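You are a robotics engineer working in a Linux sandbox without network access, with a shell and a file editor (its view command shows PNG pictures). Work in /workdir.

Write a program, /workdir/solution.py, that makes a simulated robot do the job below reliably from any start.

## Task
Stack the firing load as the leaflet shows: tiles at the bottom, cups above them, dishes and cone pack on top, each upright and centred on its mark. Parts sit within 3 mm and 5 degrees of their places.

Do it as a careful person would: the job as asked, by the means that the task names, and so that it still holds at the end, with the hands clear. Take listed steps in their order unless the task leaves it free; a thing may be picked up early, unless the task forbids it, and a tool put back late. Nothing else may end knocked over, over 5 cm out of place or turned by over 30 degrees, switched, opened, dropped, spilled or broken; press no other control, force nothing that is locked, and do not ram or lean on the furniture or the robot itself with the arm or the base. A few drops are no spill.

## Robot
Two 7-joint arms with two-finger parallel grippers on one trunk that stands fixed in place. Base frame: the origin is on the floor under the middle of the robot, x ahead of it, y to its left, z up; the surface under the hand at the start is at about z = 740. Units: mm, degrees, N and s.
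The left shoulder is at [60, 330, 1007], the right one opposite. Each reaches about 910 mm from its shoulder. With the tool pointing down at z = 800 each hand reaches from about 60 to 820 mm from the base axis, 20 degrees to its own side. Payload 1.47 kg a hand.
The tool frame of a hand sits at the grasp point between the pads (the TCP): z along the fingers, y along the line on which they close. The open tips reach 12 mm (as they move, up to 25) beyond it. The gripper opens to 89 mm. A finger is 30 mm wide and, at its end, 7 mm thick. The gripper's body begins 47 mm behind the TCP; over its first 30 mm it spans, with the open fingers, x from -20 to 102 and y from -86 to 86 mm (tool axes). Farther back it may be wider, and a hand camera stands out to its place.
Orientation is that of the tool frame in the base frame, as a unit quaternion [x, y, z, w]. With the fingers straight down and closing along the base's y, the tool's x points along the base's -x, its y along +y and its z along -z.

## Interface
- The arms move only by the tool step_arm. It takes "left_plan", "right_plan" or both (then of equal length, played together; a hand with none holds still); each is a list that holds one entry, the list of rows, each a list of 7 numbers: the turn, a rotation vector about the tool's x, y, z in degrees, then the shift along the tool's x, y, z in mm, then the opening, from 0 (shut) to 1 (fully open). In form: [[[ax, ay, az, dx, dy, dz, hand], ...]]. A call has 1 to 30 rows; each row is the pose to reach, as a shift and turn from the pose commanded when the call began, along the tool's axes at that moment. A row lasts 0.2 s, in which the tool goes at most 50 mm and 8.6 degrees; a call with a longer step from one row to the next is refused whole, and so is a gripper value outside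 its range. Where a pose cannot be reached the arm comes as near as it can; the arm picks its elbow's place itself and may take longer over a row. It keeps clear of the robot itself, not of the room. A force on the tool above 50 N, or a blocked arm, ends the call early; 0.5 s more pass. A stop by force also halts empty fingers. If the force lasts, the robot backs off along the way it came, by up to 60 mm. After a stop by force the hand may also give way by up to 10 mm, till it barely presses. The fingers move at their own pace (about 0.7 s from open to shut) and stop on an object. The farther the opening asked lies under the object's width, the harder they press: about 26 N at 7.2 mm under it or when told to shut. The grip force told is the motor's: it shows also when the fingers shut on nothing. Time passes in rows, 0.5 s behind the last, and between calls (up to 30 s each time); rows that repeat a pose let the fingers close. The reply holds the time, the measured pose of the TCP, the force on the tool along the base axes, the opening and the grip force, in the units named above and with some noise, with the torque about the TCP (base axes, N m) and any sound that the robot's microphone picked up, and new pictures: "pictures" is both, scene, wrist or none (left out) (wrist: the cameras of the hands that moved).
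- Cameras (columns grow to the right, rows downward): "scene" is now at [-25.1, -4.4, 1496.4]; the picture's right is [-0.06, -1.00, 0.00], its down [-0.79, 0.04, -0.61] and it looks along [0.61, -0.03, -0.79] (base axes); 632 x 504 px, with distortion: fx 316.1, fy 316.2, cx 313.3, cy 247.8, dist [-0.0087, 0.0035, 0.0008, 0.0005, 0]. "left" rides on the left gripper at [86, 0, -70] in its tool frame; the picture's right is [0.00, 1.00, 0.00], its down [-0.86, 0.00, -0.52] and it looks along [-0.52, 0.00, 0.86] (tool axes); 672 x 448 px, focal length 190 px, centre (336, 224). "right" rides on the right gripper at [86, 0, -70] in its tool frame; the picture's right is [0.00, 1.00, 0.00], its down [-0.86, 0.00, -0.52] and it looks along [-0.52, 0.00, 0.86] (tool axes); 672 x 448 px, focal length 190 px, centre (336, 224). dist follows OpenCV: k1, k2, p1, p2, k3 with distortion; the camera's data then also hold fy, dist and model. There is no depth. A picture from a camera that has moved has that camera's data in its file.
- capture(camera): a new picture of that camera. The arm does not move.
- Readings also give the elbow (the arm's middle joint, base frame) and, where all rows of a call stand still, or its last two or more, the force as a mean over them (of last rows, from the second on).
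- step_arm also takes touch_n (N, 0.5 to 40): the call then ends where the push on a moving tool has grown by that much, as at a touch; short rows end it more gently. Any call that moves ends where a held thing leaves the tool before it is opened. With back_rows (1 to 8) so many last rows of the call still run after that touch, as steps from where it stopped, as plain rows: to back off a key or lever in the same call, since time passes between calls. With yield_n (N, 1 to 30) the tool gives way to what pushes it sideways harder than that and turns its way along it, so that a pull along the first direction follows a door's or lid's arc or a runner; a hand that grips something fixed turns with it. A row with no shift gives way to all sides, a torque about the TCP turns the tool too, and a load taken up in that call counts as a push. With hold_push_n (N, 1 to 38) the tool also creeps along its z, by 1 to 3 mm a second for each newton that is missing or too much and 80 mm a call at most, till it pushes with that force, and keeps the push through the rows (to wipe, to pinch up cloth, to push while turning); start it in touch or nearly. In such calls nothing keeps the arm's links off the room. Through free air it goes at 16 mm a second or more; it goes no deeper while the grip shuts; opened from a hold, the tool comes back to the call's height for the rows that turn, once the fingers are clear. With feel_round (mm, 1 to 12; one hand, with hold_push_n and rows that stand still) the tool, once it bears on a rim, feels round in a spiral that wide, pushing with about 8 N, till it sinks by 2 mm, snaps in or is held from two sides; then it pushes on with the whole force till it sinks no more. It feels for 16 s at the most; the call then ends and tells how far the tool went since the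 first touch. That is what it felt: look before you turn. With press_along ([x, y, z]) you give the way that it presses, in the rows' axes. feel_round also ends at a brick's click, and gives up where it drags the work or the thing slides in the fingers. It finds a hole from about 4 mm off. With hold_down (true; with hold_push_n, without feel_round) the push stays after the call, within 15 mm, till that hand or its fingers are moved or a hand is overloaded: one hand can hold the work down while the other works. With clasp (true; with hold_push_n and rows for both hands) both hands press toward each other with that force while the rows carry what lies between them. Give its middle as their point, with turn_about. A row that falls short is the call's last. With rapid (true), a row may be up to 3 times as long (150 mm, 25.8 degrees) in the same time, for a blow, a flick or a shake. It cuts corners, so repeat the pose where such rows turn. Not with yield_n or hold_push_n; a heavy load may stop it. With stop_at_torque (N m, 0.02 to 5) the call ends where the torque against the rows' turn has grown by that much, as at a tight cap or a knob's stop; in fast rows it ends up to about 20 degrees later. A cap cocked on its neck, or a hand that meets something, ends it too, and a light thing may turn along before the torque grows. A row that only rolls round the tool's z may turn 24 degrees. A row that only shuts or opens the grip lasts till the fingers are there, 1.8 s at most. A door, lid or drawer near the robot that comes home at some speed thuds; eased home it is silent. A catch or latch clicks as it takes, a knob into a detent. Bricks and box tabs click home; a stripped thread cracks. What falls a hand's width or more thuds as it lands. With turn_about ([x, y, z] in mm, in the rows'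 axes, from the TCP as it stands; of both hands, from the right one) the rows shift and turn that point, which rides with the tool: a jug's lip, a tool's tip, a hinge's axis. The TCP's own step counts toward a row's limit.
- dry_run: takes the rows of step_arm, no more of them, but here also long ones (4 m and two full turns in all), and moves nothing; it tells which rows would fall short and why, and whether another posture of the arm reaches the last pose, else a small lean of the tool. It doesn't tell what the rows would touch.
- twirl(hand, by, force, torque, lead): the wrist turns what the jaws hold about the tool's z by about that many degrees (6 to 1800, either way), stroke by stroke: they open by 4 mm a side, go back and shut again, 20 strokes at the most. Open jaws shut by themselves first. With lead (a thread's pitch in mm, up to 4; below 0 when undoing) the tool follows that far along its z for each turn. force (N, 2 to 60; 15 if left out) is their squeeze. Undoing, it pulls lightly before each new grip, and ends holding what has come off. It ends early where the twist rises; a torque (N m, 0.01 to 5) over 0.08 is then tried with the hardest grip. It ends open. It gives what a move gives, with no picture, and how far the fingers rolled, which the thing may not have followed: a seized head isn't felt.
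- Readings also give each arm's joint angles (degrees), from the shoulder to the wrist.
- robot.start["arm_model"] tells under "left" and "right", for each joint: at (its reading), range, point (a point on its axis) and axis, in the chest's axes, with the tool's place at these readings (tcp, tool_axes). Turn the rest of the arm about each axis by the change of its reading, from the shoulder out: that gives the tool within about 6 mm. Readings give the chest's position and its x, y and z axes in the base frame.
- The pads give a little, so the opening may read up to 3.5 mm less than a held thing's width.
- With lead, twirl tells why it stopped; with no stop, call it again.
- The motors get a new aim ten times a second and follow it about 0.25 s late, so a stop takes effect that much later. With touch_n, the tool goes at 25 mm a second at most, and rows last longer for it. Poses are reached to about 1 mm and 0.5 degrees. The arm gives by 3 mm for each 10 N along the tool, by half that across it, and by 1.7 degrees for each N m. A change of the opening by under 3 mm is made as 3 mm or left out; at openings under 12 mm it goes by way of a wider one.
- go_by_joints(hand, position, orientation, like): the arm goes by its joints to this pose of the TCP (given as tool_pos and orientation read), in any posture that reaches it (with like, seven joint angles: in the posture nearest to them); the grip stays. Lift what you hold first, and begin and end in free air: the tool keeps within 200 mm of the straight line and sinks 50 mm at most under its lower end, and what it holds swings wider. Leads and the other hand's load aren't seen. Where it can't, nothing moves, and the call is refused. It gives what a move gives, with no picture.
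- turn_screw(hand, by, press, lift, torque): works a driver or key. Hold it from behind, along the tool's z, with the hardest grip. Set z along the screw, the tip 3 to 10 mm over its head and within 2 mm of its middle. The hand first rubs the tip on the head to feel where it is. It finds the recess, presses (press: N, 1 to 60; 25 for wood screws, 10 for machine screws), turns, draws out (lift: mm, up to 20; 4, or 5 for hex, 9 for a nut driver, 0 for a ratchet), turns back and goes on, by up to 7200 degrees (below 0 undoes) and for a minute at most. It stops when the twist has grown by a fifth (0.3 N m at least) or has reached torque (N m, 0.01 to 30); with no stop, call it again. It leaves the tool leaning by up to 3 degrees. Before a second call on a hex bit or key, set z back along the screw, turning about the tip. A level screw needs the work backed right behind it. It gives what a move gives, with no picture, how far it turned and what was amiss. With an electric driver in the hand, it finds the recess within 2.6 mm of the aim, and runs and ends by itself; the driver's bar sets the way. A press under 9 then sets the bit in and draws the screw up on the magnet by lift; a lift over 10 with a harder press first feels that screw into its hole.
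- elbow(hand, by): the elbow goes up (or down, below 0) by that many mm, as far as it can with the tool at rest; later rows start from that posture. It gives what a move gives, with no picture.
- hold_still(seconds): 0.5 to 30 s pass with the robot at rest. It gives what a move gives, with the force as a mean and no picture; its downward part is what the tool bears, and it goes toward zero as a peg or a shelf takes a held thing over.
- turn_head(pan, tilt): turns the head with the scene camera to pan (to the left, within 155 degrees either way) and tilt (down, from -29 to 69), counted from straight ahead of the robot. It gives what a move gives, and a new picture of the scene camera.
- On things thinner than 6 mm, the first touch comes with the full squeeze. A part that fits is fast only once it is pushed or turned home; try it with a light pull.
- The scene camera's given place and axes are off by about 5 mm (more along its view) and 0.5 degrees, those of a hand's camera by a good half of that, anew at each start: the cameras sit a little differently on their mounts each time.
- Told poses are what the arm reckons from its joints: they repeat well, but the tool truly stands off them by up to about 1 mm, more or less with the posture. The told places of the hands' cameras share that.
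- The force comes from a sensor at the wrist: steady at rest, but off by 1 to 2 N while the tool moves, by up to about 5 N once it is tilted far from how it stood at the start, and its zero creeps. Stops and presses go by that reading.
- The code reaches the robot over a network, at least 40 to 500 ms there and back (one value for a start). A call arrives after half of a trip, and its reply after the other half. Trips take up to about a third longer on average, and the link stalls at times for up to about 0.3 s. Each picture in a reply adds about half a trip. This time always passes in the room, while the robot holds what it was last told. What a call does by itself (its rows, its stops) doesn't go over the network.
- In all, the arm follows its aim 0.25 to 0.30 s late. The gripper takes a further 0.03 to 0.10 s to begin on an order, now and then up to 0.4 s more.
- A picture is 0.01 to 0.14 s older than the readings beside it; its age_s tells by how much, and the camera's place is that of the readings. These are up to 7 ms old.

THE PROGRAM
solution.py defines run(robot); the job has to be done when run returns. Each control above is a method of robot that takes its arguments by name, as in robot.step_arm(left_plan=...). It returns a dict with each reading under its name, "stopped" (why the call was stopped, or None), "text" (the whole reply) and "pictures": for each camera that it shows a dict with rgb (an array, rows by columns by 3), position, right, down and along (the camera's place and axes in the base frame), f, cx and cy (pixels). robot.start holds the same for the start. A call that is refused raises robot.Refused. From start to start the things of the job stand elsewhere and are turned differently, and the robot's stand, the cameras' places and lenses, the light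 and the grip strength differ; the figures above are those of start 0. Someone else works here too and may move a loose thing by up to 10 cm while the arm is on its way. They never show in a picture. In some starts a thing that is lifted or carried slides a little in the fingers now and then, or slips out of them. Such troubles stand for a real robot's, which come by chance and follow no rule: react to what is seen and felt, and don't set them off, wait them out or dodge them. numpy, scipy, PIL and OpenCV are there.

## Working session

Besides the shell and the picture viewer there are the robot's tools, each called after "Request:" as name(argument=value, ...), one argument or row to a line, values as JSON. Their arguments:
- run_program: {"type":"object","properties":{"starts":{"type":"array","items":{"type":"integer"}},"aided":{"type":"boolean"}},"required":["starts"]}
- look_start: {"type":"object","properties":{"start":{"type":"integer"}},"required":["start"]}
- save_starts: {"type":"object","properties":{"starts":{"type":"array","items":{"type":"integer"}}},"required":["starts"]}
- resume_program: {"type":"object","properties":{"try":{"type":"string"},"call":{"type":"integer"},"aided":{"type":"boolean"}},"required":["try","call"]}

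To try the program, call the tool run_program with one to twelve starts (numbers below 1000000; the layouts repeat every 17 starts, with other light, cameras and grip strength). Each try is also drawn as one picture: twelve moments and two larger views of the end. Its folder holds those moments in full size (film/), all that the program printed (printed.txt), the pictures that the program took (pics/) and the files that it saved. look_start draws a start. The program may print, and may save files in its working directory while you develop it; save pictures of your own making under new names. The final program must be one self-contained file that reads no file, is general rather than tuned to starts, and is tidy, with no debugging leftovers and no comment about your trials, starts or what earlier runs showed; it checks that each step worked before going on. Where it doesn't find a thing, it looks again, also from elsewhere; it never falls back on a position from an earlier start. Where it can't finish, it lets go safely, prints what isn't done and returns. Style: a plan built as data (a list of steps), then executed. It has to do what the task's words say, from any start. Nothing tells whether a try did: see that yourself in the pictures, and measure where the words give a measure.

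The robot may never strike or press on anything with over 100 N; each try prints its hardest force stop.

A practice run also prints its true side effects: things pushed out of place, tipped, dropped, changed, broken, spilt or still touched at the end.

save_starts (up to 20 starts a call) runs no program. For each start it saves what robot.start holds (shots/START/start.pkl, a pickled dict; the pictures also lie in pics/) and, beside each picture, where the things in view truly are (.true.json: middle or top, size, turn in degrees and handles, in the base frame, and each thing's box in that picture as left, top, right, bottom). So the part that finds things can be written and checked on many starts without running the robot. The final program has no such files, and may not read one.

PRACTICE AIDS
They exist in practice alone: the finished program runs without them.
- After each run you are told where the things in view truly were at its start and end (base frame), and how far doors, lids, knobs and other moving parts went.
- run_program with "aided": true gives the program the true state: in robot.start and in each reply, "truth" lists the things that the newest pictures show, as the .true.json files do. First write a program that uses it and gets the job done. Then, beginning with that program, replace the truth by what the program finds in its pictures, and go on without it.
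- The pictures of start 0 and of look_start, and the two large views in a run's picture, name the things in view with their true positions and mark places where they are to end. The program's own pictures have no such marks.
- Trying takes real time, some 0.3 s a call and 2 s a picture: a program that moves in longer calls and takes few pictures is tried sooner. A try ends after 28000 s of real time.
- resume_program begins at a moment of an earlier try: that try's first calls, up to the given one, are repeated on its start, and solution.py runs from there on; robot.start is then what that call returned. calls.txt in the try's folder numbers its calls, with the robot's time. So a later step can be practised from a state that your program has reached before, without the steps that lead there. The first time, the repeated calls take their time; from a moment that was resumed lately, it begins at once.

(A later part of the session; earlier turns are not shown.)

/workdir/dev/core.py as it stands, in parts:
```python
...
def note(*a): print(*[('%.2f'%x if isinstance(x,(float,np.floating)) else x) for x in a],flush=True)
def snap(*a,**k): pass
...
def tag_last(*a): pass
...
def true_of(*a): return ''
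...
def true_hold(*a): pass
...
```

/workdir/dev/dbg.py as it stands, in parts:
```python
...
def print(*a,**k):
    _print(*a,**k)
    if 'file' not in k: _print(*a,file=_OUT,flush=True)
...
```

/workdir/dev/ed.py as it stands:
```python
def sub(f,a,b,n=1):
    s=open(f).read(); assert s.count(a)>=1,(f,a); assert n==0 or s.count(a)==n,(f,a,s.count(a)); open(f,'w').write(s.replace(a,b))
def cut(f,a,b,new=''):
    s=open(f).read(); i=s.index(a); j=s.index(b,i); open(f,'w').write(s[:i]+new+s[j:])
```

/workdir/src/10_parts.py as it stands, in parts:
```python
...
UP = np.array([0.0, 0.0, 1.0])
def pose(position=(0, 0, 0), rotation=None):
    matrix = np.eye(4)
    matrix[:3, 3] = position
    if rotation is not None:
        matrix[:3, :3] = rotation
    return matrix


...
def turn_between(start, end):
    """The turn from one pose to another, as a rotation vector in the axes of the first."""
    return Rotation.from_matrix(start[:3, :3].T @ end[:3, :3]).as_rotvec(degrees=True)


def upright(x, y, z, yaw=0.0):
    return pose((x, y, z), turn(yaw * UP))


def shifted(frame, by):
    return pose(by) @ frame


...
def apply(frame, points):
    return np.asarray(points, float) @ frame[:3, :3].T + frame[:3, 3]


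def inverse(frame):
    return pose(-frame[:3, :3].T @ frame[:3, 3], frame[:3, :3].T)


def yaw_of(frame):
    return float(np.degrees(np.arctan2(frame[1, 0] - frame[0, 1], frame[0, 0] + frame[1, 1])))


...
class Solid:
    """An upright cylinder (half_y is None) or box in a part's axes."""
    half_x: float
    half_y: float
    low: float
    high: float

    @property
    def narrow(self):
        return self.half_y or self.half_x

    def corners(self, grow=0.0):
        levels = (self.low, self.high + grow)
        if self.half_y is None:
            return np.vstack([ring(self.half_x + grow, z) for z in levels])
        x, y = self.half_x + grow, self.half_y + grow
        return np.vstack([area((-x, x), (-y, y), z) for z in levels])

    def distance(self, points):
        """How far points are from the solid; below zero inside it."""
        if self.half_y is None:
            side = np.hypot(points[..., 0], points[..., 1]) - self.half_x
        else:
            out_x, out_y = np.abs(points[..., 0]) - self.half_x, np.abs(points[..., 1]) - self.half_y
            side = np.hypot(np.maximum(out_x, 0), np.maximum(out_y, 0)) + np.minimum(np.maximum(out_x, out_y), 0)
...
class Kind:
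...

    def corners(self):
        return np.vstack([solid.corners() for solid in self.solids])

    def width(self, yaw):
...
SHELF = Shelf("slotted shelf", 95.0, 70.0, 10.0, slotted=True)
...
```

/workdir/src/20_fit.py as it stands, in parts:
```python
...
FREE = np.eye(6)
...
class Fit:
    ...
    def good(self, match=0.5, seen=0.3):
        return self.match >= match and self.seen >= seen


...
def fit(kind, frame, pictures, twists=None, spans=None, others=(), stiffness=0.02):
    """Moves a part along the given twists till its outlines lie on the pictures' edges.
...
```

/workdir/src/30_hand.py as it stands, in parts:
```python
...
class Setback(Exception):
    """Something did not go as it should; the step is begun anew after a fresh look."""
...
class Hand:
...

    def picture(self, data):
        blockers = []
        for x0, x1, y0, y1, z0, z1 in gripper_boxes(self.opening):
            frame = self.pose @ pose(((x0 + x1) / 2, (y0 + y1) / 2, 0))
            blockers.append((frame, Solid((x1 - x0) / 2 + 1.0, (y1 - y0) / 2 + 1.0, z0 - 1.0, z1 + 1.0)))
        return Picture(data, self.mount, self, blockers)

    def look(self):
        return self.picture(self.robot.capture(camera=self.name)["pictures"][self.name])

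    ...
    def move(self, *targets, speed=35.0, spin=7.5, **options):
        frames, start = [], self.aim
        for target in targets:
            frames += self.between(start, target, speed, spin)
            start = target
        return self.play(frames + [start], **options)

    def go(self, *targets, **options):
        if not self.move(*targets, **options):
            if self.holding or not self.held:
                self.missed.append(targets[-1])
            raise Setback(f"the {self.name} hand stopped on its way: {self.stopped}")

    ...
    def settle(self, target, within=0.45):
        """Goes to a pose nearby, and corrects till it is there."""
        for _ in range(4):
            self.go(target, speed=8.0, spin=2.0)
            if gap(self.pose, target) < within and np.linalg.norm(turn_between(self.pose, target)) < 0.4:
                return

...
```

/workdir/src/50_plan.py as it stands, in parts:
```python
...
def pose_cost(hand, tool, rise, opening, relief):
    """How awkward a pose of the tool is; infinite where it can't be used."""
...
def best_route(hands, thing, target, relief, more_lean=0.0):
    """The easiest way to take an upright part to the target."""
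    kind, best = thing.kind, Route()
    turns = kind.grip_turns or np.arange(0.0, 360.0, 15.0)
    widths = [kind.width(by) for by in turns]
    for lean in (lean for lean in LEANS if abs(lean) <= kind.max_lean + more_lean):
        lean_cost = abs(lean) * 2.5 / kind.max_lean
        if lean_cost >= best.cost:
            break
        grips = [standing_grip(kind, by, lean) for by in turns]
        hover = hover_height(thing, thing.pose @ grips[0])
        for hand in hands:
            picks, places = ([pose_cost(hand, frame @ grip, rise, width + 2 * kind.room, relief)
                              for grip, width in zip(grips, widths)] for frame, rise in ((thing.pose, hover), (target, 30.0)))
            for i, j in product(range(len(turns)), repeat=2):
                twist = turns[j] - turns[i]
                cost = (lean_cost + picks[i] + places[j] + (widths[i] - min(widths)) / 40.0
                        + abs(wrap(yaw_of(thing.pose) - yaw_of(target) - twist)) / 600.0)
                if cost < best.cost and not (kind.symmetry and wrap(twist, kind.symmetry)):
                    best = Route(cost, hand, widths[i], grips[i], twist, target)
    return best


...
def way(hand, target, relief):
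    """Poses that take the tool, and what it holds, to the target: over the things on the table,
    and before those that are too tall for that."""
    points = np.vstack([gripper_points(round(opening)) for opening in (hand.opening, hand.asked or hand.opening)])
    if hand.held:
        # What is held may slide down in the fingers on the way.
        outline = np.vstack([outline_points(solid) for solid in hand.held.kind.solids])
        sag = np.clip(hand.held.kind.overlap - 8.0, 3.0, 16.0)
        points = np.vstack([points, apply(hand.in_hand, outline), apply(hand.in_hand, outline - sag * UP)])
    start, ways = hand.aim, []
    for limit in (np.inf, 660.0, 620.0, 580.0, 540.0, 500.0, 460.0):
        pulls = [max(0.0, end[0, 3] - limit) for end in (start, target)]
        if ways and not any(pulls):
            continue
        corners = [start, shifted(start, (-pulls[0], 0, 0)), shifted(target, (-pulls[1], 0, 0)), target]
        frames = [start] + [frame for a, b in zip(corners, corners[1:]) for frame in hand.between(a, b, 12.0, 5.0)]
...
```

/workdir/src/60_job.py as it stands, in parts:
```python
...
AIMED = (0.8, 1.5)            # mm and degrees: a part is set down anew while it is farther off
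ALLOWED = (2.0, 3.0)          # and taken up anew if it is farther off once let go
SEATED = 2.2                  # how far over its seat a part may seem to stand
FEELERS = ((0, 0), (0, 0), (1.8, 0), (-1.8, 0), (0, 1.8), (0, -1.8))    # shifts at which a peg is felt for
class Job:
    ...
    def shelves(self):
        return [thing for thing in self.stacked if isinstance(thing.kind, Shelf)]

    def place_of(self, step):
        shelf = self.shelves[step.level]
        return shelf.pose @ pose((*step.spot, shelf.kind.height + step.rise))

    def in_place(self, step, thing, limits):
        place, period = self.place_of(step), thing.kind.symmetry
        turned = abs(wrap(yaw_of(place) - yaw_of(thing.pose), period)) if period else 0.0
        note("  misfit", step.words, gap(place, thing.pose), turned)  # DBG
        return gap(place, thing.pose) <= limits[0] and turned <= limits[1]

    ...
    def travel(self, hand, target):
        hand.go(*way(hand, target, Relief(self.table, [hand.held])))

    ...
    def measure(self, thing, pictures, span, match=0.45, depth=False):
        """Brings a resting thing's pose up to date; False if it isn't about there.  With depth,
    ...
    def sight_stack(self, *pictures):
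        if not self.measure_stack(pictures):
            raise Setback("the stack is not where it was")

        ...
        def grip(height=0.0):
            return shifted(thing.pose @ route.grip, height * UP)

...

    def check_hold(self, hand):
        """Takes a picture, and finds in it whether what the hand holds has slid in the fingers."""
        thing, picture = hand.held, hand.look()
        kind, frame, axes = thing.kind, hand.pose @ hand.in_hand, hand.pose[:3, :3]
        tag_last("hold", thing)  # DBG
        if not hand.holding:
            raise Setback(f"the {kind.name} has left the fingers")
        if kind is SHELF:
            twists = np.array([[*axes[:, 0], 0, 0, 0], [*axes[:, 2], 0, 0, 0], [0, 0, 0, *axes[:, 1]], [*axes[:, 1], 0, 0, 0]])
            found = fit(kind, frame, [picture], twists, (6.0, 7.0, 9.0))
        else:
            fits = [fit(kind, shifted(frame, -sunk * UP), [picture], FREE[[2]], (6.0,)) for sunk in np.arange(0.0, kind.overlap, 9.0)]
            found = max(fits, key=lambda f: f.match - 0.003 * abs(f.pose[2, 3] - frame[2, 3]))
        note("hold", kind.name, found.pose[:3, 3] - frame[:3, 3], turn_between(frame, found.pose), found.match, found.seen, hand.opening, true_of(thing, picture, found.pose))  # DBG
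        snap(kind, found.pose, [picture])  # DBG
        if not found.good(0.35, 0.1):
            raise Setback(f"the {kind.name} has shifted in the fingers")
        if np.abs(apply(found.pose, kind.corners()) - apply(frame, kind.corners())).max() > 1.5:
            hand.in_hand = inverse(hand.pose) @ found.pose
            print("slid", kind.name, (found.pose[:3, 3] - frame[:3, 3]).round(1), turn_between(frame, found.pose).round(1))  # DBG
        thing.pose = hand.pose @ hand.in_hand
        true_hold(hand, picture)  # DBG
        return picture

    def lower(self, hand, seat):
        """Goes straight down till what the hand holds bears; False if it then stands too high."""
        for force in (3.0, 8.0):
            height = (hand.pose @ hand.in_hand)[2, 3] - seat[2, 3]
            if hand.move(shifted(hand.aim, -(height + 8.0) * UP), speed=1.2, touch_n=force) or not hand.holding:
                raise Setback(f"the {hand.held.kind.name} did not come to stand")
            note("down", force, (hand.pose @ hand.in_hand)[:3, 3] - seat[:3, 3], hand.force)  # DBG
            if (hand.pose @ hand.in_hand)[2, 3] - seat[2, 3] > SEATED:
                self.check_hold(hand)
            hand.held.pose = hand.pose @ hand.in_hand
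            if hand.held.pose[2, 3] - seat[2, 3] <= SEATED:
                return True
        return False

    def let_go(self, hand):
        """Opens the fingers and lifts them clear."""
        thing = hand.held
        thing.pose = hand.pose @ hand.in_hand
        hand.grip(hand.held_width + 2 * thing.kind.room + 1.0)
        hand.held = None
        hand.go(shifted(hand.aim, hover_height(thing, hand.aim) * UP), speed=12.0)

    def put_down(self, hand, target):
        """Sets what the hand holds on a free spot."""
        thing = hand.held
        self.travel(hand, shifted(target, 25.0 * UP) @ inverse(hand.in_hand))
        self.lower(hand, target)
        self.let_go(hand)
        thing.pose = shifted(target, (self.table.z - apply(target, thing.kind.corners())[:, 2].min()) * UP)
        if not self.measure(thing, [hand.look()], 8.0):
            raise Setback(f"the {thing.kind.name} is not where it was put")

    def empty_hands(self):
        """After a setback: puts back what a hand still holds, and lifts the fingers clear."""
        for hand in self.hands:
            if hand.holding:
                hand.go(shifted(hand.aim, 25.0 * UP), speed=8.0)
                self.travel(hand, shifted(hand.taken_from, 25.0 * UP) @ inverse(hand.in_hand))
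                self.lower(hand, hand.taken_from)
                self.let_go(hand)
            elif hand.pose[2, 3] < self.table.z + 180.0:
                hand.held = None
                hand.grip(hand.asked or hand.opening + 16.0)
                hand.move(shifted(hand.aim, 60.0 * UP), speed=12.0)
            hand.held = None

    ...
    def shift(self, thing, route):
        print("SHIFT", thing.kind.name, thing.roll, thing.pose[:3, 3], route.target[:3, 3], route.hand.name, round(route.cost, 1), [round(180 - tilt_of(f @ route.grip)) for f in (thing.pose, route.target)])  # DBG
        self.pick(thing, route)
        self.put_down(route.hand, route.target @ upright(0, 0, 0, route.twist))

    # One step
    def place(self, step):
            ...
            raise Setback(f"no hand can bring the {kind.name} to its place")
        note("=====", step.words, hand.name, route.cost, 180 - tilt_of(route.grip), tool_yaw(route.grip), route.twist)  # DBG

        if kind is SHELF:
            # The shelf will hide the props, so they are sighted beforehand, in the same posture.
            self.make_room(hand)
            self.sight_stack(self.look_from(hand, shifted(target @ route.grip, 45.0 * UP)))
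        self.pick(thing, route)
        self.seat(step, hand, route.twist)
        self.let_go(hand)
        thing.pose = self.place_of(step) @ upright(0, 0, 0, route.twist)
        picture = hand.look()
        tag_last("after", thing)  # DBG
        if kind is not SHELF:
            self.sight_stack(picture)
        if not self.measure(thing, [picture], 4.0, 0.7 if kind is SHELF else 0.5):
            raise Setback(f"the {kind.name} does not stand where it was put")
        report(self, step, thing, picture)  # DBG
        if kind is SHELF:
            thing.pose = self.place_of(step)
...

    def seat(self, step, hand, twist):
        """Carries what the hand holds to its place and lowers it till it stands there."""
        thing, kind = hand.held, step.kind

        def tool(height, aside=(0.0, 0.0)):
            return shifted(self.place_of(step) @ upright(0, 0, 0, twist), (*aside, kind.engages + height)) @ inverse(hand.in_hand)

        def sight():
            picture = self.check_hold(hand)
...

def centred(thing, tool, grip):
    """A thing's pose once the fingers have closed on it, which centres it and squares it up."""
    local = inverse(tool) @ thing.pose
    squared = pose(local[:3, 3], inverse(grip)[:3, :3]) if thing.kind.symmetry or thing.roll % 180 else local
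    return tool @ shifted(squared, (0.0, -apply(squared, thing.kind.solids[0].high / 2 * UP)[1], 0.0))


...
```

```bash
cd /workdir && python3 - <<'EOF'
import sys; sys.path.insert(0,'dev')
from ed import *
f='src/60_job.py'
cut(f,"    def check_hold(self","    def let_go",'''    def check_hold(self, hand):
        """Takes a picture, and finds in it whether a held prop or shelf has slid in the fingers."""
        thing, picture = hand.held, hand.look()
        kind, frame, axes = thing.kind, hand.pose @ hand.in_hand, hand.pose[:3, :3]
        tag_last("hold", thing)  # DBG
        if kind is SHELF:
            twists = np.array([[*axes[:, 0], 0, 0, 0], [*axes[:, 2], 0, 0, 0], [0, 0, 0, *axes[:, 1]], [*axes[:, 1], 0, 0, 0]])
            found = fit(kind, frame, [picture], twists, (6.0, 7.0, 9.0))
            slid = np.abs(apply(found.pose, kind.corners()) - apply(frame, kind.corners())).max()
        else:
            fits = [fit(kind, shifted(frame, -sunk * UP), [picture], FREE[[2]], (6.0,)) for sunk in np.arange(0.0, kind.overlap, 9.0)]
            found = max(fits, key=lambda f: f.match - 0.003 * abs(f.pose[2, 3] - frame[2, 3]))
            slid = frame[2, 3] - found.pose[2, 3]
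        note("hold", kind.name, found.pose[:3, 3] - frame[:3, 3], turn_between(frame, found.pose), found.match, found.seen, hand.opening, true_of(thing, picture, found.pose))  # DBG
        snap(kind, found.pose, [picture])  # DBG
        if not hand.holding or not found.good(0.35, 0.1):
            raise Setback(f"the {kind.name} has shifted in the fingers or left them")
        if slid > 1.5:
            hand.in_hand = inverse(hand.pose) @ found.pose
            print("slid", kind.name, (found.pose[:3, 3] - frame[:3, 3]).round(1), turn_between(frame, found.pose).round(1))  # DBG
        thing.pose = hand.load
        true_hold(hand, picture)  # DBG
        return picture

    def lower(self, hand, seat):
        """Goes straight down till what the hand holds bears; False if it then seems too high."""
        for force in (3.0, 7.0):
            beyond = shifted(hand.aim, (seat[2, 3] - hand.load[2, 3] - 8.0) * UP)
            if hand.move(beyond, speed=1.2, touch_n=force) or not hand.holding:
                raise Setback(f"the {hand.held.kind.name} did not come to stand")
            note("down", force, hand.load[:3, 3] - seat[:3, 3], hand.force)  # DBG
            hand.held.pose = hand.load
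            if hand.load[2, 3] - seat[2, 3] <= SEATED:
                return True
        return False

''')
sub(f,"""        thing.pose = hand.pose @ hand.in_hand
        hand.grip(hand.held_width""","""        thing.pose = hand.load
        hand.grip(hand.held_width""")
cut(f,"    def put_down(self","    def empty_hands",'''    def put_down(self, hand, target):
        """Sets what the hand holds on a free spot."""
        self.travel(hand, hand.bringing(target, hand.held.kind.lead))
        self.lower(hand, target)
        self.let_go(hand)

''')
sub(f,"""                self.travel(hand, shifted(hand.taken_from, 25.0 * UP) @ inverse(hand.in_hand))
                self.lower(hand, hand.taken_from)
                self.let_go(hand)
""","""                self.put_down(hand, hand.taken_from)
""")
sub(f,"""        self.put_down(route.hand, route.target @ upright(0, 0, 0, route.twist))
""","""        target = route.target @ upright(0, 0, 0, route.twist)
        self.put_down(route.hand, target)
        thing.pose = shifted(target, (self.table.z - apply(target, thing.kind.corners())[:, 2].min()) * UP)
        if not self.measure(thing, [route.hand.look()], 8.0):
            raise Setback(f"the {thing.kind.name} is not where it was put")
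""")
sub(f,"""        self.seat(step, hand, route.twist)
        self.let_go(hand)
        thing.pose = self.place_of(step) @ upright(0, 0, 0, route.twist)
""","""        (self.thread if kind.engages else self.centre)(step, hand, route.twist)
        self.let_go(hand)
        thing.pose = self.place_of(step, route.twist)
""")
sub(f,"""    def place_of(self, step):
        shelf = self.shelves[step.level]
        return shelf.pose @ pose((*step.spot, shelf.kind.height + step.rise))""","""    def place_of(self, step, twist=0.0):
        shelf = self.shelves[step.level]
        return shelf.pose @ upright(*step.spot, shelf.kind.height + step.rise, twist)""")
cut(f,"    def seat(self","def centred(",'''    def thread(self, step, hand, twist):
        """Carries a prop to its peg, or a shelf to the props' spigots, and feels it down to its seat."""
        kind = step.kind

        def tool(height, aside=(0.0, 0.0)):
            return hand.bringing(shifted(self.place_of(step, twist), (*aside, 0.0)), kind.engages + height)

        def sight():
            picture = self.check_hold(hand)
            if kind is not SHELF:
                self.sight_stack(picture)

        self.travel(hand, tool(kind.lead))
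        sight()
        hand.move(tool(5.0), speed=5.0, touch_n=8.0)
        for aside in FEELERS:
            sight()
            hand.settle(tool(2.5, aside))
            if self.lower(hand, self.place_of(step)):
                return
            self.check_hold(hand)
            if hand.load[2, 3] - self.place_of(step)[2, 3] <= SEATED:
                return
            print("again", step.words)  # DBG
            hand.go(shifted(hand.aim, (tool(3.0)[2, 3] - hand.aim[2, 3]) * UP), speed=8.0)
        raise Setback(f"the {kind.name} does not go down to its seat")

    def centre(self, step, hand, twist):
        """Carries a piece to its mark and sets it down by touch; anew while it is seen to be off."""
        thing = hand.held
        self.travel(hand, hand.bringing(self.place_of(step, twist), thing.kind.lead))
        thing.pose = hand.load
        self.sight_stack(hand.look())
        for count in range(3):
            if count:
                hand.go(shifted(hand.aim, 3.0 * UP), speed=8.0)
            hand.settle(hand.bringing(self.place_of(step, twist), 3.0 if count else thing.kind.lead))
            self.lower(hand, self.place_of(step))
            sunk = hand.load[2, 3] - self.place_of(step)[2, 3]
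            if sunk > SEATED: print("slid", thing.kind.name, round(sunk, 1))  # DBG
            thing.pose, picture = shifted(hand.load, -sunk * UP), hand.look()
            tag_last("down", thing)  # DBG
            self.sight_stack(picture)
            thing.pose = upright(*hand.load[:2, 3], self.place_of(step)[2, 3], yaw_of(hand.load))
            if not self.measure(thing, [picture], 2.5) and sunk > SEATED:
                raise Setback(f"the {thing.kind.name} does not go down to the shelf")
            hand.in_hand = inverse(hand.pose) @ thing.pose
            if self.in_place(step, thing, AIMED):
                return


''')
sub(f,"SEATED = 2.2 ","SEATED = 3.0 ")
f='src/30_hand.py'
sub(f,"""    def picture(self, data):""",'''    @property
    def load(self):
        """The pose of what it holds."""
        return self.pose @ self.in_hand

    def bringing(self, target, height):
        """The tool's pose when what it holds is that high over the target."""
        return shifted(target, height * UP) @ inverse(self.in_hand)

    def picture(self, data):''')
f='src/10_parts.py'
sub(f,"""    def corners(self):
        return np.vstack([solid.corners() for solid in self.solids])
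""",'''    @property
    def lead(self):
        """From how high it is lowered slowly."""
        return max(self.overlap, 18.0)

    def corners(self):
        return np.vstack([solid.corners() for solid in self.solids])
''')
sub('src/50_plan.py',"overlap - 8.0, 3.0, 16.0)","overlap - 8.0, 3.0, 22.0)")
sub('src/50_plan.py',"for frame, rise in ((thing.pose, hover), (target, 30.0)))","for frame, rise in ((thing.pose, hover), (target, 30.0)))")
EOF
sed -n '/def best_route/,/return best/p' src/50_plan.py | head -5; export OMP_NUM_THREADS=1; python3 dev/dry.py 1 2 3 4 5 6 7 8 > dev/d0.txt 2>&1 & python3 dev/dry.py 9 10 11 12 13 14 15 16 > dev/d1.txt 2>&1; wait; cat dev/d0.txt dev/d1.txt
```

```text
def best_route(hands, thing, target, relief, more_lean=0.0):
    """The easiest way to take an upright part to the target."""
    kind, best = thing.kind, Route()
    turns = kind.grip_turns or np.arange(0.0, 360.0, 15.0)
    widths = [kind.width(by) for by in turns]
1 7s l0.2/0/h66 r0.4/0/h66 r0.3/0/h42 l0.2/0/h87 r0.4/0/h42 l0.8/0/h80 r0.1/0/h85 r0.1/0/h100 r0.3/0/h100 l0.1/0/h96 l0.1/0/h99 r1.0/0/h148 r0.4/0/h149 r0.2/0/h182 r0.2/0/h182
2 8s l0.1/0/h66 l0.3/0/h66 l0.1/0/h74 l0.4/0/h60 l0.2/0/h57 l1.2/0/h79 l0.1/0/h100 l0.3/0/h115 l0.1/0/h97 l0.3/0/h101 l0.6/0/h97 r3.2/20/h147 l0.7/0/h135 r0.7/8/h135 l1.8/20/h182
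3 8s r0.2/0/h66 r0.2/0/h66 r0.7/8/h77 r0.2/0/h69 l0.1/0/h69 r0.7/0/h80 l0.1/0/h100 r0.1/0/h85 r0.8/8/h138 r0.1/0/h136 l0.1/0/h98 l2.3/14/h147 r0.9/0/h134 r0.1/0/h152 r0.1/0/h135
SHIFT slotted shelf 0 [ 684.57 -183.15  740.15] [560.   -80.   740.15] right 1.0 [0, 0]
4 8s l0.1/0/h65 l0.1/0/h65 l0.2/0/h56 l0.5/0/h88 l0.5/0/h70 l1.2/0/h78 l0.1/0/h99 l0.1/0/h85 l0.0/0/h137 l0.0/0/h137 l0.1/0/h100 l0.9/0/h148 l0.7/0/h145 l0.1/0/h134 l0.8/8/h134
5 7s r0.2/0/h32 r0.7/0/h32 r0.2/0/h56 r0.3/0/h57 r0.1/0/h42 r0.9/0/h80 l0.1/0/h85 r0.1/0/h99 r0.2/0/h137 l0.2/0/h136 r0.1/0/h102 l1.0/0/h147 l0.2/0/h149 r0.1/0/h182 r0.1/0/h153
6 8s r0.3/0/h65 r0.1/0/h65 l0.2/0/h47 l3.5/24/h241 l0.1/0/h104 l0.9/0/h77 r0.1/0/h100 r0.1/0/h98 l0.2/0/h98 l1.8/14/h225 l0.1/0/h95 r1.0/0/h146 l2.1/8/h142 r0.2/0/h133 r1.2/8/h152
7 8s r0.1/0/h66 l0.2/0/h65 l0.1/0/h42 r0.4/0/h42 l0.5/0/h42 l0.9/0/h80 r0.1/0/h101 r0.9/8/h98 r0.1/0/h101 l0.0/0/h103 l0.2/0/h99 r1.2/0/h147 l0.3/0/h134 r0.1/0/h137 r0.8/8/h165
8 8s l0.1/0/h65 r0.3/0/h66 l0.1/0/h56 r0.2/0/h56 l0.4/0/h42 l1.1/0/h79 r0.1/0/h99 r0.1/0/h85 l0.1/0/h137 r0.1/0/h101 l0.1/0/h96 r1.2/0/h146 r3.2/8/h134 r0.1/0/h136 r0.1/0/h134
9 7s l0.2/0/h93 r0.2/0/h93 l0.3/0/h56 l0.3/0/h105 r0.7/0/h86 r0.8/0/h95 l0.1/0/h85 r0.1/0/h98 l0.8/0/h105 l0.2/0/h100 l0.1/0/h96 l1.0/0/h148 r0.6/0/h146 r1.4/14/h134 r0.2/0/h134
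10 5s l0.1/0/h66 l0.2/0/h32 l0.0/0/h105 l0.1/0/h56 l0.3/0/h42 r0.7/0/h79 l0.1/0/h99 r0.1/0/h85 l0.1/0/h98 l0.2/0/h136 l0.1/0/h100 l1.3/0/h149 l0.6/0/h134 l0.1/0/h152 r0.1/0/h134
SHIFT cone pack 0 [431.97 -41.2  740.45] [400.     0.   740.45] left 2.6 [8, 8]
11 8s l0.3/0/h52 l0.3/0/h66 l1.2/8/h237 l0.1/0/h56 r0.4/0/h42 r0.8/0/h79 l0.1/0/h85 r0.1/0/h85 l1.2/8/h221 l0.1/0/h136 l0.1/0/h98 l1.1/0/h148 l1.5/0/h142 l0.7/8/h134 r0.1/0/h136
12 7s r0.1/0/h65 r0.3/0/h65 l0.1/0/h56 r0.4/0/h55 l0.2/0/h41 r0.7/0/h78 r0.1/0/h99 r0.1/0/h84 l0.1/0/h136 r0.1/0/h138 l0.1/0/h102 l1.0/0/h148 l1.1/8/h133 r0.8/8/h135 r0.1/0/h133
13 10s l0.3/0/h94 r0.1/0/h32 l3.4/0/h105 r0.1/0/h55 l0.4/0/h71 l1.1/0/h95 r0.7/8/h85 r0.1/0/h85 l0.7/8/h137 r0.8/8/h138 l1.6/8/h98 r5.2/8/h148 l4.4/24/h134 r0.7/8/h153 r0.1/0/h135
14 9s r0.2/0/h32 l0.8/0/h45 l0.1/0/h70 l0.1/0/h71 l2.7/20/h55 l0.9/0/h95 r0.1/0/h85 l1.2/14/h99 r0.1/0/h100 l0.0/0/h100 l0.7/8/h99 r2.2/8/h146 l1.6/8/h134 r0.1/0/h137 r1.2/14/h182
15 10s r2.1/20/h65 r0.2/0/h93 r2.9/24/h74 l0.2/0/h55 l0.7/8/h42 r1.9/8/h79 r1.7/20/h86 r0.1/0/h100 r3.7/24/h100 r0.3/0/h96 l1.2/14/h105 l2.2/14/h147 r1.1/0/h148 r2.2/20/h181 r0.2/0/h152
16 7s r0.1/0/h58 l0.2/0/h32 l0.1/0/h57 l0.6/0/h56 l0.1/0/h42 l0.7/0/h80 l0.1/0/h85 r0.1/0/h85 l0.1/0/h137 r0.1/0/h107 l0.1/0/h99 r1.2/0/h146 l2.8/20/h153 r0.1/0/h153 r0.1/0/h134
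```

```bash
cd /workdir && python3 - <<'EOF'
import sys; sys.path.insert(0,'dev')
from ed import *
f='src/60_job.py'
sub(f,"thing.pose, picture = shifted(hand.load, -sunk * UP), hand.look()","picture = hand.look()")
f='src/50_plan.py'
sub(f,"""            picks, places = ([pose_cost(hand, frame @ grip, rise, width + 2 * kind.room, relief)
                              for grip, width in zip(grips, widths)] for frame, rise in ((thing.pose, hover), (target, 30.0)))
""","""            picks, places = ([pose_cost(hand, frame @ grip, hover, width + 2 * kind.room, relief)
                              for grip, width in zip(grips, widths)] for frame in (thing.pose, target))
""")
EOF
export OMP_NUM_THREADS=1; python3 dev/dry.py 2 3 4 6 8 > dev/d0.txt 2>&1 & python3 dev/dry.py 11 13 14 15 16 > dev/d1.txt 2>&1; wait; cat dev/d0.txt dev/d1.txt; python3 dev/build.py
```

```text
2 6s l0.1/0/h66 l0.3/0/h66 l0.1/0/h74 l0.4/0/h60 l0.2/0/h57 l1.2/0/h79 l0.1/0/h100 l0.3/0/h115 l0.1/0/h97 l0.3/0/h101 l0.7/8/h97 r3.2/20/h147 l0.7/0/h135 r0.7/8/h135 l1.8/20/h182
3 7s r0.2/0/h66 r0.2/0/h66 r0.7/8/h77 r0.2/0/h69 l0.1/0/h69 r0.7/0/h80 r0.1/0/h100 r0.1/0/h85 r0.8/8/h138 r0.1/0/h136 l0.1/0/h98 l2.7/14/h147 r1.6/0/h134 r0.1/0/h152 r0.1/0/h135
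SHIFT slotted shelf 0 [ 684.57 -183.15  740.15] [560.   -80.   740.15] right 1.0 [0, 0]
4 8s l0.1/0/h65 l0.1/0/h65 l0.2/0/h56 l0.5/0/h88 l0.5/0/h70 l1.2/0/h78 l0.1/0/h99 l0.1/0/h85 l0.0/0/h137 l0.3/0/h137 l0.1/0/h100 l0.9/0/h148 l0.7/0/h145 l0.1/0/h134 l0.8/8/h134
6 9s r0.3/0/h65 r0.1/0/h65 l0.2/0/h47 l3.5/24/h241 l0.1/0/h104 l0.9/0/h77 r0.1/0/h100 l0.1/0/h98 l0.2/0/h98 l1.8/14/h225 l0.1/0/h95 r1.0/0/h146 l2.1/8/h142 r0.2/0/h133 r1.2/8/h152
8 7s l0.1/0/h65 r0.3/0/h66 l0.1/0/h56 r0.2/0/h56 l0.4/0/h42 l1.1/0/h79 r0.1/0/h99 r0.1/0/h85 l0.1/0/h137 r0.1/0/h101 l0.1/0/h96 r1.2/0/h146 r3.2/8/h134 r0.1/0/h136 r0.1/0/h134
SHIFT cone pack 0 [431.97 -41.2  740.45] [400.     0.   740.45] left 2.6 [8, 8]
11 8s l0.3/0/h52 l0.3/0/h66 l1.2/8/h237 l0.1/0/h56 r0.4/0/h42 r0.8/0/h79 l0.1/0/h85 r0.1/0/h85 l1.2/8/h221 l0.1/0/h136 l0.1/0/h98 l1.1/0/h148 l1.5/0/h142 l0.7/8/h134 r0.1/0/h136
13 10s l0.3/0/h94 r0.1/0/h32 l3.7/0/h105 r0.4/0/h55 l0.4/0/h71 l1.4/0/h95 r0.7/8/h85 r0.1/0/h85 l0.7/8/h137 r0.8/8/h138 l1.6/8/h98 r5.7/8/h148 l4.9/24/h134 r0.7/8/h153 r0.1/0/h135
14 9s r0.2/0/h32 l0.8/0/h45 l0.1/0/h70 l0.1/0/h71 l2.7/20/h42 l0.9/0/h95 r0.1/0/h85 l1.2/14/h99 r0.1/0/h100 l0.0/0/h100 l1.2/14/h99 r2.2/8/h146 l1.6/8/h134 r0.1/0/h137 r1.3/14/h182
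15 10s r2.1/20/h65 r0.2/0/h93 r2.9/24/h74 l0.2/0/h55 l0.7/8/h42 r1.9/8/h79 r1.7/20/h86 r0.1/0/h100 r4.1/24/h100 r0.3/0/h96 l1.2/14/h105 l2.2/14/h147 r1.3/8/h148 r2.4/25/h181 r0.2/0/h152
16 8s r0.1/0/h58 l0.2/0/h32 l0.1/0/h57 l0.6/0/h56 l0.1/0/h42 l0.7/0/h80 l0.1/0/h85 r0.1/0/h85 l0.1/0/h137 r0.1/0/h107 l0.1/0/h99 r1.2/0/h146 l2.8/20/h153 r0.1/0/h153 r0.1/0/h134
1917 lines
```

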